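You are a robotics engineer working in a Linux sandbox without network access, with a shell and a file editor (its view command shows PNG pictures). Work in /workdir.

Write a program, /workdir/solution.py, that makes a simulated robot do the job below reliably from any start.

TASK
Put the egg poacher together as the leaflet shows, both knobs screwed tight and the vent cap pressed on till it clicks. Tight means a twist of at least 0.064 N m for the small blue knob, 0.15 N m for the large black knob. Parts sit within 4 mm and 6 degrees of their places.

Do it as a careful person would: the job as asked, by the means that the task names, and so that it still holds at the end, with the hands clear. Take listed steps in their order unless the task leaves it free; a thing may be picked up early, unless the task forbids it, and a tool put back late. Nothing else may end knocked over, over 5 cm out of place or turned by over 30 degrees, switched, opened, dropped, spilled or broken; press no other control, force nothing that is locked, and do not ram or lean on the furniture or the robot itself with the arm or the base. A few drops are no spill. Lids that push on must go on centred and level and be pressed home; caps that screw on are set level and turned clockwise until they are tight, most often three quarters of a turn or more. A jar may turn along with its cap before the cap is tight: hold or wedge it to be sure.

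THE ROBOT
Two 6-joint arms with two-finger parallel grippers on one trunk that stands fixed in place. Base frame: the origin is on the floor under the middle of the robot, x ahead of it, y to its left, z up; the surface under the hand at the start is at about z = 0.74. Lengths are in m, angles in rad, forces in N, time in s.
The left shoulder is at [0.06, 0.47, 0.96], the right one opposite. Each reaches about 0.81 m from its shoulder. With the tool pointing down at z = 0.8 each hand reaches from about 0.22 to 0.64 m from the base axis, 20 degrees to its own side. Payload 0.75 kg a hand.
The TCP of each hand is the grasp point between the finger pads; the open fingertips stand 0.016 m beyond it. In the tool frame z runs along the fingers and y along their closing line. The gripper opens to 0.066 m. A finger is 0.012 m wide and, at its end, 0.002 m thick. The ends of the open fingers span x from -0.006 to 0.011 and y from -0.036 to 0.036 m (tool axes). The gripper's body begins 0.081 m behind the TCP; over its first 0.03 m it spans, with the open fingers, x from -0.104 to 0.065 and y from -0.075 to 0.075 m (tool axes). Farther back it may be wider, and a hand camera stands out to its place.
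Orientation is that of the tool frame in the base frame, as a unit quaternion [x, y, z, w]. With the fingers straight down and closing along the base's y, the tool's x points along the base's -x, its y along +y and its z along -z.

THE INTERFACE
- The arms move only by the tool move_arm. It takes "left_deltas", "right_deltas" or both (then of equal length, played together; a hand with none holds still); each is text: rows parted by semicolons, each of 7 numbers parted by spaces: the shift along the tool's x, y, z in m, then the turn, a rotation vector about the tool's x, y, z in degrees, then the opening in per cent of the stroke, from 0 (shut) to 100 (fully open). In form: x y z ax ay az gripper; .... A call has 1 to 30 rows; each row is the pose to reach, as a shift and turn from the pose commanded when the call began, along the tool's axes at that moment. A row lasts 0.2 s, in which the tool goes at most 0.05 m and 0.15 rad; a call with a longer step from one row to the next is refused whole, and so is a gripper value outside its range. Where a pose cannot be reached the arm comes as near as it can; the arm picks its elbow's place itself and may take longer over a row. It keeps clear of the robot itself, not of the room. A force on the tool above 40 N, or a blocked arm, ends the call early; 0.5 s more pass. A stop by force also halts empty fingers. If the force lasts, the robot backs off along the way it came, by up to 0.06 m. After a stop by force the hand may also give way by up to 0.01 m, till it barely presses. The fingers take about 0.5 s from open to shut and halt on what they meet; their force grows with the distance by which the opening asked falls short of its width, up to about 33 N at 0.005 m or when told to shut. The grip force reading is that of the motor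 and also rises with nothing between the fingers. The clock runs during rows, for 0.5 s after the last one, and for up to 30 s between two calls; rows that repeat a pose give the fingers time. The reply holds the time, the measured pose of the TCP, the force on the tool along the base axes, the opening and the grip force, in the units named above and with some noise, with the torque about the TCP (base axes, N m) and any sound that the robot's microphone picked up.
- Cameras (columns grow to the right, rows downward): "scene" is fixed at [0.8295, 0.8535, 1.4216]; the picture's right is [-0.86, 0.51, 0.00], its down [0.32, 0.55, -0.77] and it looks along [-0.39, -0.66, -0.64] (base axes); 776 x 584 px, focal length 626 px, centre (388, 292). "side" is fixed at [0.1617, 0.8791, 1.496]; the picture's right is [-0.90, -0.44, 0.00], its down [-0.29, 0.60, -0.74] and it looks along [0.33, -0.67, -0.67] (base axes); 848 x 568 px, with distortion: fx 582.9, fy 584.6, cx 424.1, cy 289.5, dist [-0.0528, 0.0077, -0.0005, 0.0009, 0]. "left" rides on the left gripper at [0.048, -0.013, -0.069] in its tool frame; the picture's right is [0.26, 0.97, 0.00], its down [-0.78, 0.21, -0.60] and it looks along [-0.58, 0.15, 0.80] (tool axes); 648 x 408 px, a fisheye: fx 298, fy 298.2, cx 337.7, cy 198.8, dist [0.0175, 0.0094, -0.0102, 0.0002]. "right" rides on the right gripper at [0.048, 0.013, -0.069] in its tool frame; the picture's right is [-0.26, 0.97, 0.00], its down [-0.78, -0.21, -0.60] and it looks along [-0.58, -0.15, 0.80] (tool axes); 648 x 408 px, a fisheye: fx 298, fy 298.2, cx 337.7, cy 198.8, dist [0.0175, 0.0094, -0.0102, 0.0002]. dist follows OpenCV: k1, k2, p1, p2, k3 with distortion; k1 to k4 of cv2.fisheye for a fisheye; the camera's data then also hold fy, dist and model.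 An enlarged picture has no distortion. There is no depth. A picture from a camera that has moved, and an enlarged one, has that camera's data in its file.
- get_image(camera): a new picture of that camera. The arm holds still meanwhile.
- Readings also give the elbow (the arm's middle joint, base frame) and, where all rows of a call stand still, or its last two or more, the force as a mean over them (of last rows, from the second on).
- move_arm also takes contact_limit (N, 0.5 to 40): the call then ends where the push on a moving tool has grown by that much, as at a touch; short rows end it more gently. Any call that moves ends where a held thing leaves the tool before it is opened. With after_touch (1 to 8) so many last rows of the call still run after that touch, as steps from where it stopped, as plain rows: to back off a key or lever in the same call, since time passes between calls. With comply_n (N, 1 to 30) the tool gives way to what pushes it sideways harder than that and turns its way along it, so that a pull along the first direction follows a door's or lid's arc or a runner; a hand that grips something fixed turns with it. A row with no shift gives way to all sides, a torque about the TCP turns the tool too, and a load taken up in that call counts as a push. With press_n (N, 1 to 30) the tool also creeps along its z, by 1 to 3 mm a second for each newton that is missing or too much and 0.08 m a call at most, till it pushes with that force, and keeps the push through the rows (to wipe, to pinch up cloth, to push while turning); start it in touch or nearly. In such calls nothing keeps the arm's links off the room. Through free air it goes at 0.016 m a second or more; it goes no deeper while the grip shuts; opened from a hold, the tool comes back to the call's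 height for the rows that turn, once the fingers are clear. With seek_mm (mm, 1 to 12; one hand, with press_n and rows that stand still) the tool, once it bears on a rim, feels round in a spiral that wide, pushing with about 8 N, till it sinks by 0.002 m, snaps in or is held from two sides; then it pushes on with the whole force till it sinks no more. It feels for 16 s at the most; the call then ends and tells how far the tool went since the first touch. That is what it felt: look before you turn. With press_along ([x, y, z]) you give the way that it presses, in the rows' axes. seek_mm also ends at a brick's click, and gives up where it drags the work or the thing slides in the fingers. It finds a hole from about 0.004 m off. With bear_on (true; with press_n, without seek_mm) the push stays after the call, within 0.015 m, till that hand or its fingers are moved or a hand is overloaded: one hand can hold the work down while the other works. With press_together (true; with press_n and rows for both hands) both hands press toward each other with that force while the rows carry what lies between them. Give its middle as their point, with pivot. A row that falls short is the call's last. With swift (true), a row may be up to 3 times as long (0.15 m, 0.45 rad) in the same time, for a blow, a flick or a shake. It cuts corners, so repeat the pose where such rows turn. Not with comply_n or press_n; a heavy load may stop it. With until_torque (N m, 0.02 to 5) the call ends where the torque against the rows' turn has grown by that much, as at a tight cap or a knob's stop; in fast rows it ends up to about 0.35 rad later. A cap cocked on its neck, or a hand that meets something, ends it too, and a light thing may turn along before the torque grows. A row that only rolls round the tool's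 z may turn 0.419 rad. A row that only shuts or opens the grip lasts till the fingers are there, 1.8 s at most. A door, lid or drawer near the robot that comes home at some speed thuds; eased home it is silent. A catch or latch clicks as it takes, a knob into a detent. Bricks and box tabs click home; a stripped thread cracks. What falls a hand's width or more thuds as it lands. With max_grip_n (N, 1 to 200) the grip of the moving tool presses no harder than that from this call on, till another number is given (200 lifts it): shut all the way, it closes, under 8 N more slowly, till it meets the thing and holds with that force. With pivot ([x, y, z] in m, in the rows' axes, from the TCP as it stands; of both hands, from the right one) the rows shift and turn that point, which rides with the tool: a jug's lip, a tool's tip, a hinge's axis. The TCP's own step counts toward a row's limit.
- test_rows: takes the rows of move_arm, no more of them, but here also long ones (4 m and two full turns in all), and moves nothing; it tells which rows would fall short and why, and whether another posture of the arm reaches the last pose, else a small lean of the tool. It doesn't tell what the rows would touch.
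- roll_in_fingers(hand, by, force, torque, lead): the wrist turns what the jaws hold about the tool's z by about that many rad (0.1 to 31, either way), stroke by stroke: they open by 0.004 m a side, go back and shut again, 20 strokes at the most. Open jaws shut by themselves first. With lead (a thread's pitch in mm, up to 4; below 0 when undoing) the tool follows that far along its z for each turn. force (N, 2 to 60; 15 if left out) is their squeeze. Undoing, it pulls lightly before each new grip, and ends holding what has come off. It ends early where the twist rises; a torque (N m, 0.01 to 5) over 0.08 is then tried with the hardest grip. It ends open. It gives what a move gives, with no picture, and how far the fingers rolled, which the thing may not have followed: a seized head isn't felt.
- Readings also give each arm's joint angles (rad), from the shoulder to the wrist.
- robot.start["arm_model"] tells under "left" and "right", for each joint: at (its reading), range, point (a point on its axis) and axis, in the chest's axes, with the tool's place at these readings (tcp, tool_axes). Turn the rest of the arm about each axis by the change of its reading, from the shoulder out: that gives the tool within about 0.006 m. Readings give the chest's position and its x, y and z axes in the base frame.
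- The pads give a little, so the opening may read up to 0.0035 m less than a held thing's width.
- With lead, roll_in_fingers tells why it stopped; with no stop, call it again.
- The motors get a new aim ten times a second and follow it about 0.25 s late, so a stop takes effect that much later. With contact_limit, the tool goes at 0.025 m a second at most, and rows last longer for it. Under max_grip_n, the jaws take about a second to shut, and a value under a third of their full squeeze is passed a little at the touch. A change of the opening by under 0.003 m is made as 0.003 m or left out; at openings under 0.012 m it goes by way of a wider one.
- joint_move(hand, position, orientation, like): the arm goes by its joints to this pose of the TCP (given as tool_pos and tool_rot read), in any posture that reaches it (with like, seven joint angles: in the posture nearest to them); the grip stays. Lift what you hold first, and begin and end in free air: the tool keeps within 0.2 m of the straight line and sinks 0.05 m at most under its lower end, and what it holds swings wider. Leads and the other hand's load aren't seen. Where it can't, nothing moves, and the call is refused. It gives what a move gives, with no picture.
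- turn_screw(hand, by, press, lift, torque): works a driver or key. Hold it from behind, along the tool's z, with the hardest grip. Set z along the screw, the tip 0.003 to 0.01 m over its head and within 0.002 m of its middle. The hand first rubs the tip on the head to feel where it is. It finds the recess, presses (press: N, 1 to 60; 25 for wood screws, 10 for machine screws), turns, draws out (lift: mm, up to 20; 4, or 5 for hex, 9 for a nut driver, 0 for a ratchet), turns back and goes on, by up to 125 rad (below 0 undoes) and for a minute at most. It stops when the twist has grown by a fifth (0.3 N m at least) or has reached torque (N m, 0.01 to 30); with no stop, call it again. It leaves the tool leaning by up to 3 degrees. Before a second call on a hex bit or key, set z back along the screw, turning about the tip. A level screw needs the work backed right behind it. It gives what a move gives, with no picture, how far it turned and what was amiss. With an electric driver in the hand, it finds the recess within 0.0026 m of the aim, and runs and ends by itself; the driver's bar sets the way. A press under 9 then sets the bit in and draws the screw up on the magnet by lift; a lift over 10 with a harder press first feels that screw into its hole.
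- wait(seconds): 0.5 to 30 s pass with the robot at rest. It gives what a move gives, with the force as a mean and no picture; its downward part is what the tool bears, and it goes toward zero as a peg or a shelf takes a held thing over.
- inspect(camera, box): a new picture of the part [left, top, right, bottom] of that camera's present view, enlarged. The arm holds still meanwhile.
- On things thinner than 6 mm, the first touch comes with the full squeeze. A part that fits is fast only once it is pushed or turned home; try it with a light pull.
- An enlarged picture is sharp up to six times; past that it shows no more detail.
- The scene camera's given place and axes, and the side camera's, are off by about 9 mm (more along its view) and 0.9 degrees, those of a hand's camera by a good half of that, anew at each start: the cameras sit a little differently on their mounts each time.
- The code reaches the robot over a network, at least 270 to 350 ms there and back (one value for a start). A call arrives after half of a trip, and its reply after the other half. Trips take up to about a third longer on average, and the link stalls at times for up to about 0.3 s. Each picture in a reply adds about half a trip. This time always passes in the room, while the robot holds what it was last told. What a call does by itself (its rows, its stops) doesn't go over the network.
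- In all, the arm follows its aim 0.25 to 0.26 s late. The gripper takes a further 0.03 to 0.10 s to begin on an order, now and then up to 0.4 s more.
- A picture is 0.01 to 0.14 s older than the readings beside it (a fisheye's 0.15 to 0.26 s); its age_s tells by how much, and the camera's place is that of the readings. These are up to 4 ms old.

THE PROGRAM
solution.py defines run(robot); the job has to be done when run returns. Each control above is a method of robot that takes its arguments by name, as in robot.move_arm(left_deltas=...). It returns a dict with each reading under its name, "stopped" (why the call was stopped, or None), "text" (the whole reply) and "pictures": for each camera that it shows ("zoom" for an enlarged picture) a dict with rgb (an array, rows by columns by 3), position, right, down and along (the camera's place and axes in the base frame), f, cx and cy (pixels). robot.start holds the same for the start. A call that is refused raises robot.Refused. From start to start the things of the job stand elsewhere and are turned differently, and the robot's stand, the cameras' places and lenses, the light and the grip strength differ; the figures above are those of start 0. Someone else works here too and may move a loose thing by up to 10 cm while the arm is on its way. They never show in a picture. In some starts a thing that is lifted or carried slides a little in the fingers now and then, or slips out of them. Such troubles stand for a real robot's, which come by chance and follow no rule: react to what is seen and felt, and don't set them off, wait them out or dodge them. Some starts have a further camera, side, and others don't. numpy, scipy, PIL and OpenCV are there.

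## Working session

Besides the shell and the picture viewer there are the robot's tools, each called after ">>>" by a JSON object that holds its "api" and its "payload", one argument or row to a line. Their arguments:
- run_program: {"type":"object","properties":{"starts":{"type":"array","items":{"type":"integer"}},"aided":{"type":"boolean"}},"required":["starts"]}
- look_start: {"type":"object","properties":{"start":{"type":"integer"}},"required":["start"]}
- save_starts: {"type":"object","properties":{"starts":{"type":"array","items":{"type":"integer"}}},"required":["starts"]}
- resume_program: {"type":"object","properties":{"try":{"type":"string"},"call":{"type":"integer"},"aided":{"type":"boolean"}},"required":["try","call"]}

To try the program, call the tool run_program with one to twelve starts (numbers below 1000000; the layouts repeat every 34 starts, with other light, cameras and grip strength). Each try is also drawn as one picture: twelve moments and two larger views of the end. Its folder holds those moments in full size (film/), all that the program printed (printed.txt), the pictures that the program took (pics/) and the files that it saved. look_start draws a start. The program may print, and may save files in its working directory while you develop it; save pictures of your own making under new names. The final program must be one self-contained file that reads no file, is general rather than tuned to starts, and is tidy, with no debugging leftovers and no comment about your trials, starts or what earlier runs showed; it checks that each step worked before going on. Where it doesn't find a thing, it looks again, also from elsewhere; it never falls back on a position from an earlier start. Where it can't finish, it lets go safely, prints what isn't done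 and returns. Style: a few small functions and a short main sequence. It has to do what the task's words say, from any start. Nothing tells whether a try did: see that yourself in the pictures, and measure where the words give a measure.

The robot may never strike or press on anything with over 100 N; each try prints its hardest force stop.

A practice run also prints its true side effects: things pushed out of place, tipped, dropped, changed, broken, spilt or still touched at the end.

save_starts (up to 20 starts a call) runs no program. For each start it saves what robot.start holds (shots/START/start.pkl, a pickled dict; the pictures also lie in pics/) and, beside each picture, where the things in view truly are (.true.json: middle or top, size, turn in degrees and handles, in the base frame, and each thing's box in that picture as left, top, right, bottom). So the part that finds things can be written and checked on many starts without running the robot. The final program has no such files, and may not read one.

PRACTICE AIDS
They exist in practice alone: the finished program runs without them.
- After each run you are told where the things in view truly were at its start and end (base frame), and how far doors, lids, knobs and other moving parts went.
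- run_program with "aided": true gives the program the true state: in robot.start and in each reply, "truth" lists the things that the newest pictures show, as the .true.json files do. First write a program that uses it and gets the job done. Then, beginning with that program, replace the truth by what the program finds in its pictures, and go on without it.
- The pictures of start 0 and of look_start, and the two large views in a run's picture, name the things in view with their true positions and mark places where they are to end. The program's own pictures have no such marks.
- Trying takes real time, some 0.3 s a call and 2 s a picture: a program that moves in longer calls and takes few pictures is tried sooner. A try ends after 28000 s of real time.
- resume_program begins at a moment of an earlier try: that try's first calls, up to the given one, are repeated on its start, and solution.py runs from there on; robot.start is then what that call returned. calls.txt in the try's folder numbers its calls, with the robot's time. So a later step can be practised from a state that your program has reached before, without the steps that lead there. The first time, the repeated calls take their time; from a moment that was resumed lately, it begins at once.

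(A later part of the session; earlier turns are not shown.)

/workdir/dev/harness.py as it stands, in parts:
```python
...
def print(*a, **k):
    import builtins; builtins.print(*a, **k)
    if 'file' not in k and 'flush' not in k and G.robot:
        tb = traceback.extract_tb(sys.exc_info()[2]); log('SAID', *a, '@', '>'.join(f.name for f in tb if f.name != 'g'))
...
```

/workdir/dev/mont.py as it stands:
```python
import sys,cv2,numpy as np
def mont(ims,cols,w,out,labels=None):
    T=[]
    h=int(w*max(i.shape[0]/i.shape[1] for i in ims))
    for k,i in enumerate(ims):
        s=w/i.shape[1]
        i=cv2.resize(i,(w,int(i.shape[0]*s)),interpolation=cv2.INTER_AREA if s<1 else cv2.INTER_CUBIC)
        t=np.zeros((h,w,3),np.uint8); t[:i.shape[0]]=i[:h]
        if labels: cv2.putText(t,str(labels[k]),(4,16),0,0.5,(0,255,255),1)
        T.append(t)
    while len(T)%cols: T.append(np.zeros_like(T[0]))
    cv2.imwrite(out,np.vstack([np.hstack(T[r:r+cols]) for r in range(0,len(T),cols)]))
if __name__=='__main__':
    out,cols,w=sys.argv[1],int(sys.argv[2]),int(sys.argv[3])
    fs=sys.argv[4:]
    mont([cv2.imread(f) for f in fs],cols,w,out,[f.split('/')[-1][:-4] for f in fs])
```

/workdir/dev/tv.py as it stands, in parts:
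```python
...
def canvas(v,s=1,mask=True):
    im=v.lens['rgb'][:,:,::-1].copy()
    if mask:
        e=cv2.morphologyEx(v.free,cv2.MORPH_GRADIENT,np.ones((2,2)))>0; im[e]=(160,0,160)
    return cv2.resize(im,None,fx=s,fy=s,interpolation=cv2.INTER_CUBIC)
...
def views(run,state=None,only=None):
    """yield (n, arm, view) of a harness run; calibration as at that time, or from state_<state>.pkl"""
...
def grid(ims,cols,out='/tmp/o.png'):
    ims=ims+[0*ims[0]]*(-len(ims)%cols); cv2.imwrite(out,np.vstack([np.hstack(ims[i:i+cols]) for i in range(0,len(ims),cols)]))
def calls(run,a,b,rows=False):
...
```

>>> {"api": "run_program", "payload": {
  "starts": [170,171,172,174,175,180,181,183,186,191,193,202],
  "aided": true
}}

```text
start 170: the program ran to its end; ended at 1169 s after 586 calls; force stops 0; side effects: none; picture: runs/022_start170/film.png
truly, at the start (base frame, m): poacher pan middle [0.562, -0.053, 0.771], turned -44.0 degrees; cup carrier middle [0.522, 0.284, 0.751], turned -72.0 degrees; yellow poaching cup middle [0.301, 0.448, 0.764], turned -86.0 degrees; yellow poaching cup middle [0.438, 0.561, 0.764], turned -35.0 degrees; yellow poaching cup middle [0.598, 0.5, 0.764], turned 111.0 degrees; yellow poaching cup middle [0.662, 0.208, 0.764], turned 161.0 degrees; glass poacher lid middle [0.524, -0.227, 0.771], turned -130.0 degrees; black heat collar middle [0.298, -0.385, 0.744], turned -69.0 degrees; small blue knob middle [0.301, 0.313, 0.75], turned -117.0 degrees; large black knob middle [0.569, -0.46, 0.754], turned -161.0 degrees; red vent cap middle [0.736, -0.285, 0.748], turned 10.0 degrees
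truly, at the end (base frame, m): poacher pan middle [0.368, -0.02, 0.771], turned -33.0 degrees; cup carrier middle [0.31, 0.019, 0.797], turned -121.0 degrees; yellow poaching cup middle [0.297, 0.073, 0.787], turned 103.0 degrees; yellow poaching cup middle [0.363, 0.032, 0.787], turned 14.0 degrees; yellow poaching cup middle [0.323, -0.035, 0.787], turned -73.0 degrees; yellow poaching cup middle [0.256, 0.006, 0.787], turned -167.0 degrees; glass poacher lid middle [0.31, 0.018, 0.827], turned -30.0 degrees; black heat collar middle [0.31, 0.018, 0.846], turned -18.0 degrees; small blue knob middle [0.31, 0.019, 0.812], turned 23.0 degrees; large black knob middle [0.31, 0.018, 0.865], turned 57.0 degrees; red vent cap middle [0.833, -0.277, 0.748], turned 11.0 degrees
Trying again, as the vent cap is not as it was.
Trying again, as no grip reaches the vent cap.
Trying again, as no grip reaches the vent cap.
Trying again, as no grip reaches the vent cap.
Trying again, as no grip reaches the vent cap.
Trying again, as no grip reaches the vent cap.
Trying again, as no grip reaches the vent cap.
Trying again, as no grip reaches the vent cap.
Not done, as the vent cap could not be handled. Not fitted: vent cap.

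start 171: the program ran to its end; ended at 1647 s after 862 calls; force stops 0; side effects: none; picture: runs/022_start171/film.png
truly, at the start (base frame, m): poacher pan middle [0.563, 0.017, 0.771], turned -29.0 degrees; cup carrier middle [0.515, 0.325, 0.751], turned -70.0 degrees; yellow poaching cup middle [0.342, 0.52, 0.764], turned 135.0 degrees; yellow poaching cup middle [0.477, 0.523, 0.764], turned -89.0 degrees; yellow poaching cup middle [0.711, 0.501, 0.764], turned 69.0 degrees; yellow poaching cup middle [0.667, 0.248, 0.764], turned 171.0 degrees; glass poacher lid middle [0.528, -0.149, 0.771], turned -116.0 degrees; black heat collar middle [0.644, -0.373, 0.744], turned 91.0 degrees; small blue knob middle [0.265, 0.126, 0.75], turned 83.0 degrees; large black knob middle [0.423, -0.411, 0.754], turned 35.0 degrees; red vent cap middle [0.581, -0.392, 0.748], turned -122.0 degrees
truly, at the end (base frame, m): poacher pan middle [0.385, 0.015, 0.771], turned -23.0 degrees; cup carrier middle [0.32, 0.042, 0.797], turned 155.0 degrees; yellow poaching cup middle [0.371, 0.062, 0.787], turned 18.0 degrees; yellow poaching cup middle [0.301, 0.094, 0.787], turned 116.0 degrees; yellow poaching cup middle [0.268, 0.024, 0.787], turned -161.0 degrees; yellow poaching cup middle [0.338, -0.01, 0.787], turned -70.0 degrees; glass poacher lid middle [0.319, 0.044, 0.827], turned -23.0 degrees; black heat collar middle [0.343, 0.0, 0.843], turned 121.0 degrees; small blue knob middle [0.32, 0.042, 0.812], turned -170.0 degrees; large black knob middle [0.423, -0.411, 0.754], turned 35.0 degrees; red vent cap middle [0.581, -0.392, 0.748], turned -122.0 degrees
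Trying again, as the left arm was stopped: stopped in row 26 (left hand): the held thing left the tool; the commanded pose is now the measured one.
Trying again, as the right arm was stopped: stopped in row 27 (right hand): the held thing left the tool; the commanded pose is now the measured one.
Trying again, as the collar is not in the hand.
Trying again, as the collar is nowhere in sight.
Trying again, as the collar is nowhere in sight.
Trying again, as the collar is nowhere in sight.
Trying again, as the collar is nowhere in sight.
Trying again, as the collar is nowhere in sight.
Trying again, as the collar is nowhere in sight.
Not done, as the collar could not be handled. Not fitted: collar, black knob, vent cap.

start 172: the program ran to its end; ended at 1200 s after 605 calls; force stops 0; side effects: none; picture: runs/022_start172/film.png
truly, at the start (base frame, m): poacher pan middle [0.628, -0.11, 0.771], turned -34.0 degrees; cup carrier middle [0.512, 0.183, 0.751], turned -83.0 degrees; yellow poaching cup middle [0.299, 0.255, 0.764], turned 87.0 degrees; yellow poaching cup middle [0.432, 0.349, 0.764], turned -102.0 degrees; yellow poaching cup middle [0.582, 0.428, 0.764], turned 87.0 degrees; yellow poaching cup middle [0.677, 0.111, 0.764], turned 175.0 degrees; glass poacher lid middle [0.503, -0.272, 0.771], turned -134.0 degrees; black heat collar middle [0.424, -0.581, 0.744], turned 102.0 degrees; small blue knob middle [0.345, 0.023, 0.75], turned -86.0 degrees; large black knob middle [0.543, -0.49, 0.754], turned 110.0 degrees; red vent cap middle [0.755, -0.508, 0.748], turned 153.0 degrees
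truly, at the end (base frame, m): poacher pan middle [0.388, 0.0, 0.771], turned -26.0 degrees; cup carrier middle [0.326, 0.031, 0.797], turned -117.0 degrees; yellow poaching cup middle [0.378, 0.047, 0.787], turned 19.0 degrees; yellow poaching cup middle [0.309, 0.083, 0.787], turned 108.0 degrees; yellow poaching cup middle [0.342, -0.022, 0.787], turned -71.0 degrees; yellow poaching cup middle [0.273, 0.013, 0.787], turned -162.0 degrees; glass poacher lid middle [0.327, 0.031, 0.827], turned -25.0 degrees; black heat collar middle [0.327, 0.031, 0.846], turned 171.0 degrees; small blue knob middle [0.326, 0.031, 0.812], turned 106.0 degrees; large black knob middle [0.327, 0.031, 0.865], turned -30.0 degrees; red vent cap middle [0.377, 0.007, 0.852], turned -49.0 degrees
The egg poacher is put together.

start 174: the program ran to its end; ended at 1250 s after 621 calls; force stops 0; side effects: none; picture: runs/022_start174/film.png
truly, at the start (base frame, m): poacher pan middle [0.578, -0.11, 0.771], turned -34.0 degrees; cup carrier middle [0.448, 0.183, 0.751], turned -101.0 degrees; yellow poaching cup middle [0.365, 0.413, 0.764], turned 57.0 degrees; yellow poaching cup middle [0.515, 0.419, 0.764], turned 104.0 degrees; yellow poaching cup middle [0.697, 0.396, 0.764], turned -136.0 degrees; yellow poaching cup middle [0.643, 0.122, 0.764], turned 157.0 degrees; glass poacher lid middle [0.567, -0.312, 0.771], turned -112.0 degrees; black heat collar middle [0.471, -0.545, 0.744], turned -102.0 degrees; small blue knob middle [0.309, 0.028, 0.75], turned -119.0 degrees; large black knob middle [0.626, -0.502, 0.754], turned 162.0 degrees; red vent cap middle [0.626, -0.599, 0.748], turned 64.0 degrees
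truly, at the end (base frame, m): poacher pan middle [0.386, -0.012, 0.771], turned -29.0 degrees; cup carrier middle [0.324, 0.022, 0.797], turned -120.0 degrees; yellow poaching cup middle [0.308, 0.076, 0.787], turned 105.0 degrees; yellow poaching cup middle [0.378, 0.036, 0.787], turned 14.0 degrees; yellow poaching cup middle [0.338, -0.031, 0.787], turned -76.0 degrees; yellow poaching cup middle [0.271, 0.008, 0.787], turned -164.0 degrees; glass poacher lid middle [0.324, 0.024, 0.827], turned -179.0 degrees; black heat collar middle [0.324, 0.024, 0.846], turned -31.0 degrees; small blue knob middle [0.324, 0.022, 0.812], turned 39.0 degrees; large black knob middle [0.324, 0.024, 0.865], turned 16.0 degrees; red vent cap middle [0.268, 0.023, 0.852], turned 72.0 degrees
Trying again, as the blue knob is not as it was.
The egg poacher is put together.

start 175: the program ran to its end; ended at 1283 s after 655 calls; force stops 0; side effects: none; picture: runs/022_start175/film.png
truly, at the start (base frame, m): poacher pan middle [0.578, -0.16, 0.771], turned -34.0 degrees; cup carrier middle [0.484, 0.108, 0.751], turned -89.0 degrees; yellow poaching cup middle [0.402, 0.352, 0.764], turned 149.0 degrees; yellow poaching cup middle [0.522, 0.325, 0.764], turned -120.0 degrees; yellow poaching cup middle [0.696, 0.339, 0.764], turned -68.0 degrees; yellow poaching cup middle [0.641, 0.065, 0.764], turned -172.0 degrees; glass poacher lid middle [0.517, -0.405, 0.771], turned -140.0 degrees; black heat collar middle [0.303, -0.25, 0.744], turned 174.0 degrees; small blue knob middle [0.266, 0.169, 0.75], turned 92.0 degrees; large black knob middle [0.507, -0.598, 0.754], turned 91.0 degrees; red vent cap middle [0.711, -0.41, 0.748], turned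 -82.0 degrees
truly, at the end (base frame, m): poacher pan middle [0.372, -0.006, 0.771], turned -32.0 degrees; cup carrier middle [0.313, 0.032, 0.797], turned -124.0 degrees; yellow poaching cup middle [0.303, 0.086, 0.787], turned 102.0 degrees; yellow poaching cup middle [0.367, 0.043, 0.787], turned 9.0 degrees; yellow poaching cup middle [0.259, 0.022, 0.787], turned -169.0 degrees; yellow poaching cup middle [0.324, -0.022, 0.787], turned -79.0 degrees; glass poacher lid middle [0.313, 0.031, 0.827], turned -32.0 degrees; black heat collar middle [0.313, 0.031, 0.846], turned -167.0 degrees; small blue knob middle [0.313, 0.032, 0.812], turned -113.0 degrees; large black knob middle [0.313, 0.031, 0.865], turned -50.0 degrees; red vent cap middle [0.361, 0.001, 0.852], turned 67.0 degrees
Trying again, as the carrier is not as it was.
Trying again, as the cup is not in the hand.
The egg poacher is put together.

start 180: the program ran to its end; ended at 1298 s after 658 calls; force stops 0; side effects: none; picture: runs/022_start180/film.png
truly, at the start (base frame, m): poacher pan middle [0.369, -0.007, 0.771], turned -99.0 degrees; cup carrier middle [0.515, 0.325, 0.751], turned -70.0 degrees; yellow poaching cup middle [0.322, 0.437, 0.764], turned 179.0 degrees; yellow poaching cup middle [0.31, 0.268, 0.764], turned -140.0 degrees; yellow poaching cup middle [0.514, 0.555, 0.764], turned 24.0 degrees; yellow poaching cup middle [0.563, -0.005, 0.764], turned -22.0 degrees; glass poacher lid middle [0.658, -0.251, 0.771], turned -23.0 degrees; black heat collar middle [0.365, -0.398, 0.744], turned 130.0 degrees; small blue knob middle [0.587, 0.115, 0.75], turned -36.0 degrees; large black knob middle [0.31, -0.248, 0.754], turned 67.0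 degrees; red vent cap middle [0.493, -0.356, 0.748], turned -161.0 degrees
truly, at the end (base frame, m): poacher pan middle [0.314, -0.042, 0.771], turned -86.0 degrees; cup carrier middle [0.31, 0.029, 0.797], turned -86.0 degrees; yellow poaching cup middle [0.268, 0.065, 0.787], turned 140.0 degrees; yellow poaching cup middle [0.352, -0.008, 0.787], turned -41.0 degrees; yellow poaching cup middle [0.346, 0.07, 0.788], turned 49.0 degrees; yellow poaching cup middle [0.274, -0.012, 0.787], turned -134.0 degrees; glass poacher lid middle [0.308, 0.027, 0.827], turned -85.0 degrees; black heat collar middle [0.308, 0.027, 0.846], turned 167.0 degrees; small blue knob middle [0.31, 0.029, 0.812], turned 89.0 degrees; large black knob middle [0.308, 0.027, 0.865], turned -117.0 degrees; red vent cap middle [0.313, -0.029, 0.852], turned -76.0 degrees
Trying again, as the right arm was stopped: stopped in row 7 (right hand): the held thing left the tool; the commanded pose is now the measured one.
Trying again, as the black knob is not as it was.
The egg poacher is put together.

start 181: the program ran to its end; ended at 1332 s after 641 calls; force stops 0; side effects: none; picture: runs/022_start181/film.png
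truly, at the start (base frame, m): poacher pan middle [0.577, -0.11, 0.771], turned -28.0 degrees; cup carrier middle [0.567, 0.238, 0.751], turned -74.0 degrees; yellow poaching cup middle [0.294, 0.332, 0.764], turned 154.0 degrees; yellow poaching cup middle [0.633, 0.488, 0.764], turned -17.0 degrees; yellow poaching cup middle [0.713, 0.262, 0.764], turned -165.0 degrees; yellow poaching cup middle [0.687, 0.117, 0.764], turned 175.0 degrees; glass poacher lid middle [0.594, -0.269, 0.771], turned -138.0 degrees; black heat collar middle [0.387, -0.497, 0.744], turned 65.0 degrees; small blue knob middle [0.383, 0.156, 0.75], turned -17.0 degrees; large black knob middle [0.565, -0.46, 0.754], turned 124.0 degrees; red vent cap middle [0.394, -0.335, 0.748], turned -79.0 degrees
truly, at the end (base frame, m): poacher pan middle [0.387, -0.007, 0.771], turned -25.0 degrees; cup carrier middle [0.324, 0.022, 0.797], turned -118.0 degrees; yellow poaching cup middle [0.376, 0.038, 0.787], turned 19.0 degrees; yellow poaching cup middle [0.307, 0.074, 0.787], turned 109.0 degrees; yellow poaching cup middle [0.271, 0.005, 0.787], turned -164.0 degrees; yellow poaching cup middle [0.341, -0.031, 0.787], turned -73.0 degrees; glass poacher lid middle [0.323, 0.022, 0.827], turned -23.0 degrees; black heat collar middle [0.323, 0.021, 0.846], turned 136.0 degrees; small blue knob middle [0.324, 0.022, 0.812], turned -137.0 degrees; large black knob middle [0.323, 0.022, 0.865], turned -19.0 degrees; red vent cap middle [0.375, -0.001, 0.852], turned 58.0 degrees
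Trying again, as the cup is not as it was.
The egg poacher is put together.

start 183: the program ran to its end; ended at 1063 s after 567 calls; force stops 0; side effects: none; picture: runs/022_start183/film.png
truly, at the start (base frame, m): poacher pan middle [0.578, -0.06, 0.771], turned -34.0 degrees; cup carrier middle [0.5, 0.219, 0.751], turned -67.0 degrees; yellow poaching cup middle [0.435, 0.38, 0.764], turned 180.0 degrees; yellow poaching cup middle [0.363, 0.479, 0.764], turned 128.0 degrees; yellow poaching cup middle [0.468, 0.469, 0.764], turned 177.0 degrees; yellow poaching cup middle [0.668, 0.126, 0.764], turned -178.0 degrees; glass poacher lid middle [0.542, -0.268, 0.771], turned -139.0 degrees; black heat collar middle [0.751, -0.388, 0.744], turned 12.0 degrees; small blue knob middle [0.335, -0.199, 0.75], turned -79.0 degrees; large black knob middle [0.433, -0.48, 0.754], turned 0.0 degrees; red vent cap middle [0.694, -0.45, 0.748], turned -12.0 degrees
truly, at the end (base frame, m): poacher pan middle [0.385, -0.007, 0.771], turned -32.0 degrees; cup carrier middle [0.325, 0.029, 0.797], turned -122.0 degrees; yellow poaching cup middle [0.38, 0.041, 0.788], turned 14.0 degrees; yellow poaching cup middle [0.313, 0.083, 0.787], turned 104.0 degrees; yellow poaching cup middle [0.338, -0.022, 0.8], turned -74.0 degrees; yellow poaching cup middle [0.668, 0.126, 0.764], turned -178.0 degrees; glass poacher lid middle [0.542, -0.268, 0.771], turned -139.0 degrees; black heat collar middle [0.751, -0.388, 0.744], turned 12.0 degrees; small blue knob middle [0.325, 0.029, 0.812], turned 93.0 degrees; large black knob middle [0.433, -0.48, 0.754], turned 0.0 degrees; red vent cap middle [0.694, -0.45, 0.748], turned -12.0 degrees
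Trying again, as the left arm was stopped: stopped in row 28 (left hand): the held thing left the tool; the commanded pose is now the measured one.
Trying again, as the cup is nowhere in sight.
Trying again, as the cup is nowhere in sight.
Trying again, as the cup is nowhere in sight.
Trying again, as the cup is nowhere in sight.
Trying again, as the cup is nowhere in sight.
Trying again, as the cup is nowhere in sight.
Trying again, as the cup is nowhere in sight.
Not done, as the cup could not be handled. Not fitted: collar, black knob, cup, cup, lid, vent cap.

start 186: the program ran to its end; ended at 330 s after 148 calls; force stops 0; side effects: none; picture: runs/022_start186/film.png
truly, at the start (base frame, m): poacher pan middle [0.486, -0.173, 0.771], turned -35.0 degrees; cup carrier middle [0.536, 0.127, 0.751], turned -71.0 degrees; yellow poaching cup middle [0.34, 0.343, 0.764], turned 108.0 degrees; yellow poaching cup middle [0.291, 0.207, 0.764], turned 65.0 degrees; yellow poaching cup middle [0.627, 0.431, 0.764], turned 71.0 degrees; yellow poaching cup middle [0.645, 0.015, 0.764], turned 180.0 degrees; glass poacher lid middle [0.501, -0.326, 0.771], turned -116.0 degrees; black heat collar middle [0.588, -0.519, 0.744], turned -128.0 degrees; small blue knob middle [0.318, 0.125, 0.75], turned -70.0 degrees; large black knob middle [0.475, -0.519, 0.754], turned 132.0 degrees; red vent cap middle [0.747, -0.485, 0.748], turned 72.0 degrees
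truly, at the end (base frame, m): poacher pan middle [0.373, -0.012, 0.771], turned -37.0 degrees; cup carrier middle [0.316, 0.029, 0.797], turned -78.0 degrees; yellow poaching cup middle [0.34, 0.343, 0.764], turned 108.0 degrees; yellow poaching cup middle [0.291, 0.207, 0.764], turned 65.0 degrees; yellow poaching cup middle [0.627, 0.431, 0.764], turned 71.0 degrees; yellow poaching cup middle [0.645, 0.015, 0.764], turned 180.0 degrees; glass poacher lid middle [0.501, -0.326, 0.771], turned -116.0 degrees; black heat collar middle [0.588, -0.519, 0.744], turned -128.0 degrees; small blue knob middle [0.237, 0.133, 0.75], turned 131.0 degrees; large black knob middle [0.475, -0.519, 0.754], turned 132.0 degrees; red vent cap middle [0.747, -0.485, 0.748], turned 72.0 degrees
Trying again, as no grip reaches the blue knob.
Trying again, as no grip reaches the blue knob.
Trying again, as no grip reaches the blue knob.
Trying again, as no grip reaches the blue knob.
Trying again, as no grip reaches the blue knob.
Trying again, as no grip reaches the blue knob.
Trying again, as no grip reaches the blue knob.
Trying again, as no grip reaches the blue knob.
Not done, as the blue knob could not be handled. Not fitted: cup, cup, blue knob, collar, black knob, cup, cup, lid, vent cap.

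start 191: the program ran to its end; ended at 376 s after 193 calls; force stops 0; side effects: none; picture: runs/022_start191/film.png
truly, at the start (base frame, m): poacher pan middle [0.56, -0.276, 0.771], turned -32.0 degrees; cup carrier middle [0.515, 0.025, 0.751], turned -70.0 degrees; yellow poaching cup middle [0.323, 0.124, 0.764], turned -179.0 degrees; yellow poaching cup middle [0.459, 0.294, 0.764], turned -124.0 degrees; yellow poaching cup middle [0.728, 0.255, 0.764], turned -90.0 degrees; yellow poaching cup middle [0.665, -0.068, 0.764], turned -176.0 degrees; glass poacher lid middle [0.522, -0.445, 0.771], turned -150.0 degrees; black heat collar middle [0.387, -0.654, 0.744], turned -82.0 degrees; small blue knob middle [0.394, 0.182, 0.75], turned 86.0 degrees; large black knob middle [0.704, -0.697, 0.754], turned -36.0 degrees; red vent cap middle [0.257, -0.423, 0.748], turned -136.0 degrees
truly, at the end (base frame, m): poacher pan middle [0.369, -0.01, 0.771], turned -34.0 degrees; cup carrier middle [0.541, 0.092, 0.751], turned -62.0 degrees; yellow poaching cup middle [0.309, 0.21, 0.764], turned -173.0 degrees; yellow poaching cup middle [0.459, 0.294, 0.764], turned -124.0 degrees; yellow poaching cup middle [0.728, 0.255, 0.764], turned -90.0 degrees; yellow poaching cup middle [0.665, -0.068, 0.764], turned -176.0 degrees; glass poacher lid middle [0.522, -0.445, 0.771], turned -150.0 degrees; black heat collar middle [0.387, -0.654, 0.744], turned -82.0 degrees; small blue knob middle [0.394, 0.182, 0.75], turned 86.0 degrees; large black knob middle [0.704, -0.697, 0.754], turned -36.0 degrees; red vent cap middle [0.257, -0.423, 0.748], turned -136.0 degrees
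Trying again, as the carrier is not in the hand.
Trying again, as the carrier is not as it was.
Trying again, as the carrier is not as it was.
Trying again, as the carrier is not as it was.
Trying again, as the carrier is not as it was.
Trying again, as the carrier is not as it was.
Trying again, as the carrier is not as it was.
Trying again, as the carrier is not as it was.
Not done, as the carrier could not be handled. Not fitted: collar, cup, cup, blue knob, cup, carrier, lid, cup, vent cap, black knob.

start 193: the program ran to its end; ended at 1433 s after 712 calls; force stops 0; side effects: none; picture: runs/022_start193/film.png
truly, at the start (base frame, m): poacher pan middle [0.628, -0.227, 0.771], turned -40.0 degrees; cup carrier middle [0.574, 0.076, 0.751], turned -73.0 degrees; yellow poaching cup middle [0.45, 0.303, 0.764], turned -77.0 degrees; yellow poaching cup middle [0.291, -0.028, 0.764], turned 4.0 degrees; yellow poaching cup middle [0.33, 0.134, 0.764], turned -42.0 degrees; yellow poaching cup middle [0.675, 0.28, 0.764], turned -100.0 degrees; glass poacher lid middle [0.657, -0.425, 0.771], turned -141.0 degrees; black heat collar middle [0.557, -0.661, 0.744], turned 124.0 degrees; small blue knob middle [0.33, -0.163, 0.75], turned 152.0 degrees; large black knob middle [0.702, -0.615, 0.754], turned 31.0 degrees; red vent cap middle [0.38, -0.505, 0.748], turned -9.0 degrees
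truly, at the end (base frame, m): poacher pan middle [0.368, -0.017, 0.771], turned -39.0 degrees; cup carrier middle [0.314, 0.028, 0.797], turned -126.0 degrees; yellow poaching cup middle [0.368, 0.038, 0.787], turned 9.0 degrees; yellow poaching cup middle [0.323, -0.026, 0.787], turned -80.0 degrees; yellow poaching cup middle [0.305, 0.082, 0.787], turned 104.0 degrees; yellow poaching cup middle [0.259, 0.02, 0.787], turned -173.0 degrees; glass poacher lid middle [0.315, 0.028, 0.827], turned -38.0 degrees; black heat collar middle [0.315, 0.028, 0.846], turned -143.0 degrees; small blue knob middle [0.314, 0.028, 0.812], turned -36.0 degrees; large black knob middle [0.315, 0.028, 0.865], turned -107.0 degrees; red vent cap middle [0.359, -0.006, 0.852], turned 136.0 degrees
Trying again, as the carrier is not as it was.
Trying again, as the cup is not as it was.
The egg poacher is put together.

start 202: the program ran to its end; ended at 1399 s after 689 calls; force stops 0; side effects: none; picture: runs/022_start202/film.png
truly, at the start (base frame, m): poacher pan middle [0.578, 0.04, 0.771], turned -34.0 degrees; cup carrier middle [0.515, 0.325, 0.751], turned -70.0 degrees; yellow poaching cup middle [0.497, 0.558, 0.764], turned -8.0 degrees; yellow poaching cup middle [0.685, 0.592, 0.764], turned -132.0 degrees; yellow poaching cup middle [0.638, 0.45, 0.764], turned 158.0 degrees; yellow poaching cup middle [0.656, 0.225, 0.764], turned 174.0 degrees; glass poacher lid middle [0.47, -0.159, 0.771], turned -131.0 degrees; black heat collar middle [0.663, -0.397, 0.744], turned -82.0 degrees; small blue knob middle [0.313, 0.173, 0.75], turned -36.0 degrees; large black knob middle [0.399, -0.36, 0.754], turned 153.0 degrees; red vent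 cap middle [0.492, -0.436, 0.748], turned 141.0 degrees
truly, at the end (base frame, m): poacher pan middle [0.392, 0.009, 0.771], turned -26.0 degrees; cup carrier middle [0.329, 0.04, 0.797], turned -118.0 degrees; yellow poaching cup middle [0.382, 0.056, 0.787], turned 16.0 degrees; yellow poaching cup middle [0.345, -0.012, 0.787], turned -71.0 degrees; yellow poaching cup middle [0.314, 0.093, 0.787], turned 105.0 degrees; yellow poaching cup middle [0.277, 0.023, 0.787], turned -178.0 degrees; glass poacher lid middle [0.331, 0.04, 0.827], turned -26.0 degrees; black heat collar middle [0.331, 0.04, 0.846], turned 126.0 degrees; small blue knob middle [0.329, 0.04, 0.812], turned 133.0 degrees; large black knob middle [0.331, 0.04, 0.865], turned -15.0 degrees; red vent cap middle [0.381, 0.016, 0.852], turned -64.0 degrees
Trying again, as the cup is not as it was.
Trying again, as the cup is not in the hand.
Trying again, as the right arm was stopped: stopped in row 4 (right hand): the held thing left the tool; the commanded pose is now the measured one.
The egg poacher is put together.
```

```bash
cd /workdir; grep -h "ONSTUD\|OVERRIDE" runs/022_start*/log.txt | sed 's/hand [^|]*|//g; s/  */ /g' | cut -c1-190; for s in 172 174 175 180 181 193 202 170; do echo $s; grep "END" runs/022_start$s/log.txt | sed 's/  */ /g' | cut -c1-520; done
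```

```text
[111] ONSTUD True bel [ 0.3 -0.1] true [0. 0. 6.2] pan [317.2 23.4] bel [ 0.4 -0.1] true [0. 0. 6.2] pan [317.2 23.4] 
[446] ONSTUD True bel [ 1.2 -0.5] true [0. 0. 5.5] pan [313.2 26.4] bel [ 1.1 -0.5] true [0. 0. 5.5] pan [313.2 26.4] 
[130] ONSTUD True bel [ 1.3 -0.3] true [0. 0. 6.2] pan [326.6 39.4] bel [ 1.4 -0.4] true [0. 0. 6.2] pan [326.6 39.4] 
[133] ONSTUD True bel [-1.1 0.5] true [0. 0. 6.2] pan [328.6 27.9] bel [-0.8 0.5] true [0. 0. 6.2] pan [328.6 27.9] 
[454] ONSTUD True bel [ 0.1 -0.1] true [0. 0. 5.5] pan [325.6 29.9] bel [ 0.2 -0. ] true [0. 0. 5.5] pan [325.6 29.9] 
[162] ONSTUD True bel [ 1.5 -0.3] true [0. 0. 6.2] pan [322.9 27.2] bel [ 1.7 -0.3] true [0. 0. 6.2] pan [322.9 27.2] 
[475] ONSTUD True bel [-0.5 0.6] true [0. 0. 5.5] pan [324.3 23.2] bel [-0.5 0.4] true [1. 0. 5.5] pan [324.3 23.2] 
[145] ONSTUD True bel [0.8 0.7] true [0. 0. 6.2] pan [314.2 29.4] bel [ 1.5 -0.1] true [0. 0. 6.2] pan [314.2 29.4] 
[512] ONSTUD True bel [0.2 0.3] true [0. 0. 5.5] pan [313.9 33.4] bel [0.2 0.3] true [0. 0. 5.5] pan [313.9 33.4] 
[136] ONSTUD True bel [-0.6 0.3] true [0. 0. 6.2] pan [312.3 38.4] bel [-0.7 0.4] true [0. 0. 6.2] pan [312.3 38.4] 
[529] ONSTUD True bel [0.4 1.2] true [0. 0. 5.5] pan [311.3 37.4] bel [0.4 1.3] true [0. 0. 5.5] pan [311.3 37.4] 
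[119] ONSTUD True bel [ 0.7 -0.2] true [0. 0. 6.2] pan [324.6 29.9] bel [ 1.4 -0.6] true [0. 0. 6.2] pan [324.6 29.9] 
[487] ONSTUD True bel [ 1.1 -1.5] true [0. 0. 5.5] pan [325.1 24.8] bel [ 1.1 -1.5] true [0. 0. 5.5] pan [325.1 24.8] 
[113] ONSTUD True bel [0.3 0.9] true [0. 0. 6.2] pan [324.2 30.4] bel [0.4 1. ] true [0. 0. 6.2] pan [324.2 30.4] 
[198] ONSTUD True bel [-1.6 -0.2] true [0. 0. 6.2] pan [316.2 29.4] bel [-1.7 -0.1] true [1. 0. 6.2] pan [316.2 29.4] 
[570] ONSTUD True bel [ 0.1 -0.7] true [0. 0. 5.5] pan [314.2 29.4] bel [ 0.1 -0.6] true [0. 0. 5.5] pan [314.2 29.4] 
[107] ONSTUD True bel [ 0.6 -0.2] true [0. 0. 6.2] pan [327.1 34.8] bel [ 0.6 -0.1] true [0. 0. 6.2] pan [327.1 34.8] 
[540] ONSTUD True bel [ 0.3 -0.1] true [0. 0. 5.5] pan [327.1 34.8] bel [ 0.3 -0.1] true [0. 0. 5.5] pan [327.1 34.8] 
172
[605] END t 683 collar [0. 0. 0.] tilt 0 ; cup [ 0.3 -1.3 0.2] tilt 0 yaw 0 ; carrier [ 1.4 0.1 -0.2] tilt 0 yaw -1 ; cup [-1.3 0.3 0.2] tilt 0 yaw 1 ; cup [-1.3 -1.3 0.2] tilt 0 yaw 1 ; black [0. 0. 0.5] tilt 0 ; blue [0. 0. 1.2] tilt 0 ; lid [2.4 0.1 0. ] tilt 0 yaw 1 ; cup [ 0.3 -0.7 0.2] tilt 0 yaw 0 ; cap [-0.8 -0.3 -1. ] tilt 0 ; pan [324.6 30.9]
174
[621] END t 742 collar [0. 0. 0.] tilt 0 ; black [0. 0. 0.5] tilt 0 ; cup [-0.1 -0.5 0.2] tilt 0 yaw -1 ; cup [1.1 0.5 0.2] tilt 0 yaw 1 ; carrier [-0.3 -0.2 -0.2] tilt 0 yaw -1 ; lid [-0.3 1.8 0. ] tilt 0 yaw -150 ; cup [-0.5 1.1 0.2] tilt 0 yaw -1 ; blue [0. 0. 1.2] tilt 0 ; cup [-1.5 -0.1 0.2] tilt 0 yaw 0 ; cap [-0. -0. -1.] tilt 0 ; pan [324.3 22.2]
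175
[655] END t 775 collar [0. 0. 0.] tilt 0 ; cup [-1. 0.3 0.2] tilt 0 yaw -2 ; cup [ 0.7 -1. 0.2] tilt 0 yaw 1 ; cup [0.3 1. 0.2] tilt 0 yaw 0 ; blue [0. 0. 1.2] tilt 0 ; black [0. 0. 0.5] tilt 0 ; lid [ 0.8 -0.4 0. ] tilt 0 yaw 0 ; carrier [ 0.8 0.6 -0.2] tilt 0 yaw -2 ; cup [1. 0.7 0.2] tilt 0 yaw 0 ; cap [ 0.5 -0.3 -1. ] tilt 0 ; pan [312.2 31.4]
180
[658] END t 762 collar [0. 0. 0.] tilt 0 ; carrier [ 0.9 0.7 -0.2] tilt 0 yaw 0 ; black [0. 0. 0.5] tilt 0 ; cup [-0.3 -0.3 0.2] tilt 0 yaw 0 ; cup [ 0.3 -0.7 0.2] tilt 0 yaw 1 ; cap [ 0.1 -0.2 -1. ] tilt 0 ; cup [-0.7 -1.3 1.2] tilt 0 yaw 0 ; blue [0. 0. 1.2] tilt 0 ; lid [-1.1 -1.3 0. ] tilt 0 yaw 1 ; cup [0.7 1.3 0.2] tilt 0 yaw -3 ; pan [309.1 28.3]
181
[641] END t 770 collar [ 0. -1. 0.] tilt 0 ; carrier [ 0.9 -0.8 -0.2] tilt 0 yaw -3 ; cup [0.6 0.6 0.2] tilt 0 yaw 0 ; cup [-1.6 -0.4 0.2] tilt 0 yaw 2 ; black [0. 0. 0.5] tilt 0 ; cup [-0.6 -1.6 0.2] tilt 0 yaw 2 ; lid [-0.1 -0.8 0. ] tilt 0 yaw 2 ; blue [0. 0. 1.2] tilt 0 ; cap [ 0.5 -1.1 -1. ] tilt 0 ; cup [ 0.6 -0.6 0.2] tilt 0 yaw -1 ; pan [323.1 22.8]
193
[712] END t 871 cup [-1.3 1.2 0.2] tilt 0 yaw 0 ; blue [0. 0. 1.2] tilt 0 ; carrier [ 0.8 0.6 -0.2] tilt 0 yaw 3 ; cup [-0.2 -1.3 0.2] tilt 0 yaw 5 ; cup [0.2 1.3 0.2] tilt 0 yaw 1 ; cup [0.3 0.8 0.2] tilt 0 yaw -2 ; lid [1.8 0.6 0. ] tilt 0 yaw 1 ; collar [0. 0. 0.] tilt 0 ; cap [-0.1 0.5 -1. ] tilt 0 ; black [0. 0. 0.5] tilt 0 ; pan [313.2 27.4]
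202
[689] END t 827 carrier [ 0.4 0.1 -0.2] tilt 0 yaw -2 ; collar [0. 0. 0.] tilt 0 ; black [0. 0. 0.5] tilt 0 ; cup [ 1.4 -0.6 0.2] tilt 0 yaw -2 ; blue [0. 0. 1.2] tilt 0 ; cup [-0.6 -0.4 0.2] tilt 0 yaw -1 ; cup [ 1.6 -0.6 0.2] tilt 0 yaw -15 ; cup [-0.4 1.6 0.2] tilt 0 yaw 2 ; lid [2.4 0.1 0. ] tilt 0 yaw 0 ; cap [-0.3 0.5 -1. ] tilt 0 ; pan [328.6 39.9]
170
[586] END t 656 carrier [ 1.1 0.6 -0.2] tilt 0 yaw 2 ; collar [0. 0. 0.] tilt 0 ; cup [-1.3 -0.5 0.2] tilt 0 yaw 0 ; cup [0.3 0.5 0.2] tilt 0 yaw -1 ; cup [-0.5 0.3 0.2] tilt 0 yaw 3 ; blue [0. 0. 1.2] tilt 0 ; black [0. 0. 0.5] tilt 0 ; cup [ 0.5 -0.3 0.2] tilt 0 yaw -1 ; lid [ 1.1 -0.4 0. ] tilt 0 yaw 3 ; pan [308.9 18.4]
```

```bash
cd /workdir; grep -n "" runs/022_start191/log.txt | sed 's/  */ /g' | cut -c1-170 | sed -n 12,75p
```

```text
12:[29] black knob err [ 3.9 -0.8 -0.8]
13:[32] sight l cup slack 30 True m 0.76 s 1.00 err [-7.7 0.3 -0.9] yaw -0 votes 1.44
14:[34] sight l cup slack 5 True m 0.73 s 0.97 err [-7.8 0.8 -0.8] yaw -1 votes 1.96
15:[37] sight l cup slack 2 True m 0.76 s 0.82 err [-7.9 0.5 -0.9] yaw -1 votes 2.41
16:[43] load l cup open 2.9 m 0.80/0.80/0.82/0.81 s 0.58 change [-0.4 0.3 -0.6 -0.2 -0. 0.1] err [-7.8 1.2 -0.8] yaw -0
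17:[43] PICKED left cup lean 0
18:[45] load l cup open 2.9 m 0.74/0.74/0.74/0.75 s 0.58 change [-0.1 0.1 0.1 -0. -0. 0. ] err [-7.4 0.5 -1.5] yaw 0
19:[49] descended err [-9.5 0. -1.8] yaw -1
20:[50] bear 2 err [-9.6 0.3 -1.9] yaw -1
21:[51] released err [-9.8 0.6 -2. ] yaw -1
22:[52] SET ASIDE cup [298.5 211. ] err [-10.5 1. 0.5] yaw -1
23:[54] sight l carrier slack 30 True m 0.71 s 0.75 err [-5.9 -2.2 0.2] yaw 0 votes 2.99
24:[56] sight l carrier slack 5 True m 0.54 s 0.66 err [-8.2 0.5 -0.9] yaw -0 votes 4.39
25:[59] sight l carrier slack 2 True m 0.56 s 0.57 err [-8.1 0.8 -0. ] yaw -0 votes 5.58
26:[64] load l carrier open 15.2 m 0.56/0.56/0.56/0.56 s 0.50 change [-0.1 0.1 -0.3 -0.2 -0.1 -0.3] err [-7.6 0.3 -0.3] yaw 0
27:[64] PICKED left carrier lean 12
28:[66] load l carrier open 15.2 m 0.55/0.55/0.51/0.54 s 0.50 change [-0. 0.1 0. 0. 0. -0.1] err [-8.6 1.4 -1.2] yaw -0
29:[69] descended err [-8.7 0.6 -1. ] yaw 0
30:[70] bear 2 err [-9.2 0.4 -0.9] yaw 0
31:[71] released err [-10.8 -1.5 -0.1] yaw -0
32:[72] SET ASIDE carrier [507.3 149.6] err [-9.7 -1.4 0.2] yaw 0
33:[75] sight r pan slack 30 True m 0.88 s 0.78 err [5.4 1. 0.6] yaw -0 votes 1.46
34:[81] sight r pan slack 60 True m 0.88 s 0.83 err [5. 0.5 1.4] yaw 13 votes 0.10
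35:[81] DRAGGED [315.6 29.9] err [5. 0.5 1.4] yaw 13
36:[81] checkpoint dragged
37:[84] sight l pan slack 6 True m 0.71 s 0.82 err [-9.6 -0.7 0.6] yaw 1 votes 0.49
38:[86] sight l pan slack 6 True m 0.86 s 0.88 err [-8.8 1.2 0.5] yaw 0 votes 0.94
39:[88] sight l carrier slack 30 True m 0.73 s 0.78 err [-8.4 1.2 -0.4] yaw -0 votes 1.34
40:[90] sight l carrier slack 5 True m 0.59 s 0.66 err [-27.4 51.3 -0.6] yaw -0 votes 2.73
41:[93] sight l carrier slack 2 False m 0.01 s 0.57 err [-27.4 51.3 -0.6] yaw -0 votes 2.73
42:[98] SAID Trying again, as the carrier is not in the hand. @ persist>assemble>install>fetch>pick>close_on>check_grip
43:[98] FELL carrier [510.7 140.1 740. ] err [-30.3 47.1 -0.8] yaw 1
44:[99] bear 2 err [-29.6 47.7 -0.7] yaw 1
45:[100] released err [-28.8 48.3 -0.8] yaw 1
46:[103] sight l carrier slack 130 True m 0.72 s 0.88 err [-8.5 0.8 0.3] yaw -0 votes 1.30
47:[105] sight l carrier slack 130 True m 0.50 s 0.81 err [ 1.6 -8.2 10.4] yaw 0 votes 2.80
48:[107] sight l carrier slack 130 True m 0.62 s 0.88 err [-5.6 -1.7 -5. ] yaw 0 votes 4.55
49:[109] sight l pan slack 6 True m 0.79 s 0.90 err [-9.8 0.2 0.7] yaw -0 votes 1.37
50:[111] sight l pan slack 6 True m 0.80 s 0.88 err [-8.9 1.1 0.7] yaw -0 votes 1.81
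51:[113] sight l carrier slack 30 False m 0.24 s 0.76 err [-5.6 -1.7 -5. ] yaw 0 votes 4.55
52:[113] SAID Trying again, as the carrier is not as it was. @ persist>assemble>install>fetch>pick>must_see
53:[116] sight l carrier slack 130 True m 0.71 s 0.83 err [-2.8 -4. 2.1] yaw -0 votes 6.15
54:[118] sight l carrier slack 130 True m 0.74 s 0.81 err [-1.6 -5.6 2.6] yaw -0 votes 7.44
55:[120] sight l carrier slack 130 True m 0.71 s 0.90 err [-5.3 -2.3 0.2] yaw -0 votes 8.85
56:[122] sight l pan slack 6 True m 0.82 s 0.88 err [-10.4 -0.4 0.2] yaw -0 votes 2.26
57:[124] sight l pan slack 6 True m 0.82 s 0.90 err [-8.3 0.2 0.4] yaw -0 votes 2.71
58:[126] sight l carrier slack 30 False m 0.15 s 0.77 err [-5.3 -2.3 0.2] yaw -0 votes 8.85
59:[126] SAID Trying again, as the carrier is not as it was. @ persist>assemble>install>fetch>pick>must_see
60:[129] sight l carrier slack 130 True m 0.67 s 0.82 err [-8. 0.2 -4.9] yaw -0 votes 10.14
61:[131] sight l carrier slack 130 True m 0.72 s 0.81 err [-5.9 -2.3 0.9] yaw 0 votes 11.68
62:[133] sight l carrier slack 130 True m 0.69 s 0.91 err [-6.2 -1.9 0.4] yaw 0 votes 13.22
63:[135] sight l pan slack 6 True m 0.75 s 0.88 err [-10.1 -0.3 0.3] yaw -0 votes 3.16
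64:[137] sight l pan slack 6 True m 0.79 s 0.90 err [-8.4 0.6 0.6] yaw -0 votes 3.61
65:[139] sight l carrier slack 30 False m 0.10 s 0.78 err [-6.2 -1.9 0.4] yaw 0 votes 13.22
66:[139] SAID Trying again, as the carrier is not as it was. @ persist>assemble>install>fetch>pick>must_see
67:[142] sight l carrier slack 130 True m 0.72 s 0.83 err [-2.5 -4.2 1.2] yaw -0 votes 14.78
68:[144] sight l carrier slack 130 True m 0.70 s 0.81 err [-4.7 -3.3 0.9] yaw 0 votes 16.23
69:[146] sight l carrier slack 130 True m 0.70 s 0.88 err [-5.3 -2.5 0.8] yaw -0 votes 17.60
70:[148] sight l pan slack 6 True m 0.78 s 0.89 err [-10. -0.1 0.3] yaw -0 votes 4.05
71:[150] sight l pan slack 6 True m 0.82 s 0.91 err [-8.5 0.4 0.4] yaw -0 votes 4.50
72:[152] sight l carrier slack 30 False m 0.14 s 0.76 err [-5.3 -2.5 0.8] yaw -0 votes 17.60
73:[152] SAID Trying again, as the carrier is not as it was. @ persist>assemble>install>fetch>pick>must_see
74:[155] sight l carrier slack 130 True m 0.69 s 0.83 err [-4.9 -2. 0.2] yaw -0 votes 19.26
75:[157] sight l carrier slack 130 True m 0.73 s 0.82 err [-7.3 -1.1 0. ] yaw 0 votes 20.55
```

```bash
cd /workdir; export OMP_NUM_THREADS=1; sed -n 46,120p dev/tv.py
```

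```text
            yield k['view'],a,v
def truth_of(v,name):
    t=v.truth; t=t['things'] if isinstance(t,dict) else t
    HALF = dict(pan=31, carrier=11.25, lid=31, cup=24.5, collar=4, blue=10.5, black=14.5, cap=8.5)
    return [upright(c,x['centre'][2]-HALF[n]*MM,y) for x in t for n,c,y in conv([x]) if n==name]
def sheet(ims,cols=2,width=648,out='/tmp/o.png'):
    import subprocess; fs=[]
    for name,im in ims: f=f'/tmp/_{name}.png'; cv2.imwrite(f,im); fs.append(f)
    subprocess.run(['python3','/workdir/dev/mont.py',out,str(cols),str(width)]+fs)
def pics(run,ns): return [(f'{run[-3:]}_{n}',cv2.imread(f'/workdir/runs/{run}/i{n:04d}.png')) for n in ns]
PARTS={p.name:p for p in P.values()}
def thaw(r,run='020'):
    v=View({**r['lens'],'rgb':cv2.imread(f"/workdir/runs/{r.get('run',run)}_start{r['s']}/i{r['n']:04d}.png")[:,:,::-1].copy()},r['white'])
    v.free=np.unpackbits(r['free'])[:408*648].reshape(408,648).copy(); v.camera,v.spread,v.tool=r['camera'],r['spread'],r['tool']
    if r['load']: v.hide_part(PARTS[r['load'][0]],r['tool']@r['load'][1])
    return v
def crop(v,point,size,out=120):
    c=v.pixels(point); s=size*v.lens['f']/norm(point-v.camera[:3,3]); k=2*s/out
    M=np.array([[k,0,c[0]-s],[0,k,c[1]-s]])
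    return cv2.warpAffine(v.lens['rgb'][:,:,::-1],M,(out,out),flags=cv2.INTER_CUBIC|cv2.WARP_INVERSE_MAP),lambda X:(v.pixels(X)-(c-s))/k
def grid(ims,cols,out='/tmp/o.png'):
    ims=ims+[0*ims[0]]*(-len(ims)%cols); cv2.imwrite(out,np.vstack([np.hstack(ims[i:i+cols]) for i in range(0,len(ims),cols)]))
def calls(run,a,b,rows=False):
    L=pickle.load(open(f'/workdir/runs/{run}/log.pkl','rb')); r=Fake(0); r.start={**L[0][2],'pictures':{h:{**L[0][2]['pictures'][h],'rgb':r.start['pictures'][h]['rgb']} for h in('left','right')}}
    for name,k,rep in L:
        if name=='move_arm' and a<=rep.get('n',0)<=b:
            h='left' if 'left_deltas' in k else 'right'; R=np.array([x.split() for x in k[h+'_deltas'].split(';')],float)
            q=np.array(rep[h+'_joint angles'])[JOINTS]
            print(rep['n'],h[0],len(R),'rows to',R[-1,:3]*1000,R[-1,3:6].round(),'%.0f'%R[-1,6],'pos',np.array(rep[h+'_tool_pos'])*1000-[0,0,740],'q',' '.join('%.2f'%x for x in q),'F',np.round(rep[h+'_force']).astype(int),'STOP' if rep['stopped'] else '', 'swift' if k.get('swift') else '')
            if rows: print(R[:,:6]*[1000,1000,1000,1,1,1])
```

```bash
cd /workdir; export OMP_NUM_THREADS=1; cat > /tmp/sh.py <<'EOF'
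"""sh.py run n...: views with the truth drawn (green)"""
import sys; sys.path.insert(0,'/workdir/dev')
from tv import *
run='runs/'+sys.argv[1]; ns=list(map(int,sys.argv[2:])); ims=[]
for n,a,v in views(run,only=ns):
    im=canvas(v,mask=False); cv2.putText(im,str(n),(5,20),0,.7,(0,0,255),2); ims.append(im)
grid(ims,2)
EOF
python3 /tmp/sh.py 022_start191 88 90 93 103 105 113; python3 -c "
import sys; sys.path.insert(0,'dev')
from tv import *
calls('022_start191',88,113)
for n,a,v in views('runs/022_start191',only=range(80,130)): print(n,(a.error*1000).round())
" | cut -c1-170
```

```text
89 l 4 rows to [  7.5   3.6 115.9] [-0.  0. -1.] 100 pos [515.7 145.   62.8] q 0.61 0.88 1.03 0.02 1.19 0.03 F [ 1 -2  2]  
91 l 4 rows to [-13.3  -8.4  -6.3] [ 0. -0.  0.] 100 pos [522.7 133.8  65.6] q 0.62 0.93 0.93 0.02 1.24 0.05 F [-11   8   2]  
92 l 2 rows to [ 3.7  0.4 23.2] [-0.  0.  1.] 55 pos [522.9 133.6  45.5] q 0.62 0.96 0.94 0.01 1.20 0.05 F [ 2 -1  3]  
94 l 4 rows to [ 2.4 -0.1 15.5] [-0.  1.  0.] 55 pos [520.2 134.6  27.7] q 0.62 0.99 0.94 0.01 1.18 0.04 F [-2  2  3]  
95 l 4 rows to [-0.9  2.9  7.8] [-0. -0. -1.] 55 pos [521.2 135.9  19.9] q 0.62 1.00 0.95 0.02 1.16 0.04 F [-4  2  4]  
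96 l 4 rows to [-0.7 -3.4 -0. ] [ 0. -0.  0.] 55 pos [521.5 135.6  19.9] q 0.62 1.00 0.95 0.02 1.16 0.04 F [2 0 8]  
97 l 4 rows to [-0.5 -1.1 -0.1] [ 0. -0.  0.] 55 pos [521.9 135.3  19.9] q 0.62 1.00 0.95 0.02 1.16 0.05 F [-11   8   4]  
98 l 1 rows to [0. 0. 0.] [0. 0. 0.] 0 pos [520.4 132.3  19.6] q 0.63 1.00 0.94 0.02 1.16 0.05 F [-6  4  5]  
99 l 2 rows to [ 0.7 -2.4  2.5] [0. 0. 0.] 0 pos [521.  131.9  19.8] q 0.63 1.00 0.94 0.02 1.15 0.05 F [-7  5  5]  
100 l 1 rows to [0. 0. 0.] [0. 0. 0.] 17 pos [521.7 132.6  19.8] q 0.63 1.01 0.94 0.01 1.15 0.05 F [-6  4  6]  
101 l 6 rows to [  -8.9   -3.3 -187. ] [ 0. -1.  0.] 17 pos [519.6 129.1 202.8] q 0.63 0.84 0.64 0.02 1.61 0.05 F [-13  10  -4]  
102 l 3 rows to [24.4  4.  10.2] [ 0. -2.  1.] 100 pos [502.3 145.8 167.9] q 0.63 0.72 0.98 0.02 1.41 0.03 F [ 12 -10   0]  
104 l 7 rows to [-36.9 -47.3  20.3] [ -1.   2. -68.] 100 pos [508.2  87.6 172. ] q 0.70 1.00 0.43 0.02 1.67 1.28 F [-10   9  -2]  swift
106 l 12 rows to [-37.2   9.7   0.1] [ -0.  -1. 140.] 100 pos [531.9 114.5 157.2] q 0.64 1.06 0.36 0.01 1.70 -1.21 F [ 5 -5  0]  swift
108 l 19 rows to [-204.8 -206.8  -70.6] [   3.    0. -165.] 100 pos [277.4 -19.  241.5] q 1.15 0.62 0.92 0.02 1.54 2.16 F [0 2 1]  swift
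110 l 8 rows to [-52.5  49.4  -8.4] [ 0. -0. 90.] 100 pos [259.   48.6 230.5] q 1.12 0.36 1.37 0.02 1.37 0.58 F [  4 -10   1]  swift
112 l 14 rows to [-207.6  183.5   74. ] [ -5.   1. 140.] 100 pos [532.9  93.3 170.3] q 0.67 1.00 0.45 0.01 1.58 -2.33 F [-13   9  -2]  swift
81 [ -1.   5.  -8.   3. -13. -33.   0.   0.   0.  -3.  -1.  -1.   0.   0.  -0.]
84 [  4.  -2.   7. -16.  36. -33.  -0.  -0.  -0.   1.   0.   1.   0.  -0.   0.]
86 [  4.  -2.   8. -16.  34. -33.  -0.  -0.  -0.   1.   0.   1.  -0.   0.   0.]
88 [  4.  -3.   7. -16.  36. -33.  -0.  -0.  -0.   2.  -0.   1.  -0.   0.  -1.]
90 [  4.  -3.   7. -16.  37. -33.  -0.  -0.  -0.   2.   0.   1.   0.   0.  -0.]
93 [  4.  -3.  13. -15.  31. -34.  -0.  -0.  -0.   2.  -0.   1.  -0.   0.   1.]
103 [  4.  -3.  13. -15.  31. -34.  -0.  -0.  -0.   2.  -0.   1.  -0.   0.   1.]
105 [  4.  -3.  13. -15.  31. -34.  -0.  -0.  -0.   2.  -0.   1.  -0.   0.   1.]
107 [  4.  -1.   8. -15.  34. -34.  -0.  -0.  -0.   1.  -0.   1.  -0.   0.   1.]
109 [  4.  -2.   8. -14.  35. -34.  -0.  -0.  -0.   1.  -0.   1.  -0.   0.   0.]
111 [  3.  -3.   9. -14.  34. -34.  -1.  -0.  -0.   1.   0.   1.  -0.   0.   0.]
113 [  3.  -4.  10. -14.  34. -34.  -1.  -0.  -0.   1.  -0.   1.  -0.   0.  -0.]
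116 [  3.  -4.  10. -14.  34. -34.  -1.  -0.  -0.   1.  -0.   1.  -0.   0.  -0.]
118 [  3.  -0.   3. -14.  38. -34.  -1.  -0.  -0.   1.   0.   1.  -0.   0.  -0.]
120 [  3.   2.  -1. -13.  39. -34.  -1.  -0.  -0.  -0.  -0.   1.  -0.   0.  -0.]
122 [  3.   2.  -1. -13.  39. -34.  -1.   0.  -0.  -1.   0.   1.  -0.   0.  -0.]
124 [  3.   2.  -0. -13.  39. -34.  -1.  -0.  -0.  -1.  -0.   1.  -0.   0.  -0.]
126 [  3.   1.   1. -13.  39. -34.  -1.  -0.  -0.  -0.  -0.   1.  -0.   0.  -0.]
129 [  3.   1.   1. -13.  39. -34.  -1.  -0.  -0.  -0.  -0.   1.  -0.   0.  -0.]
```

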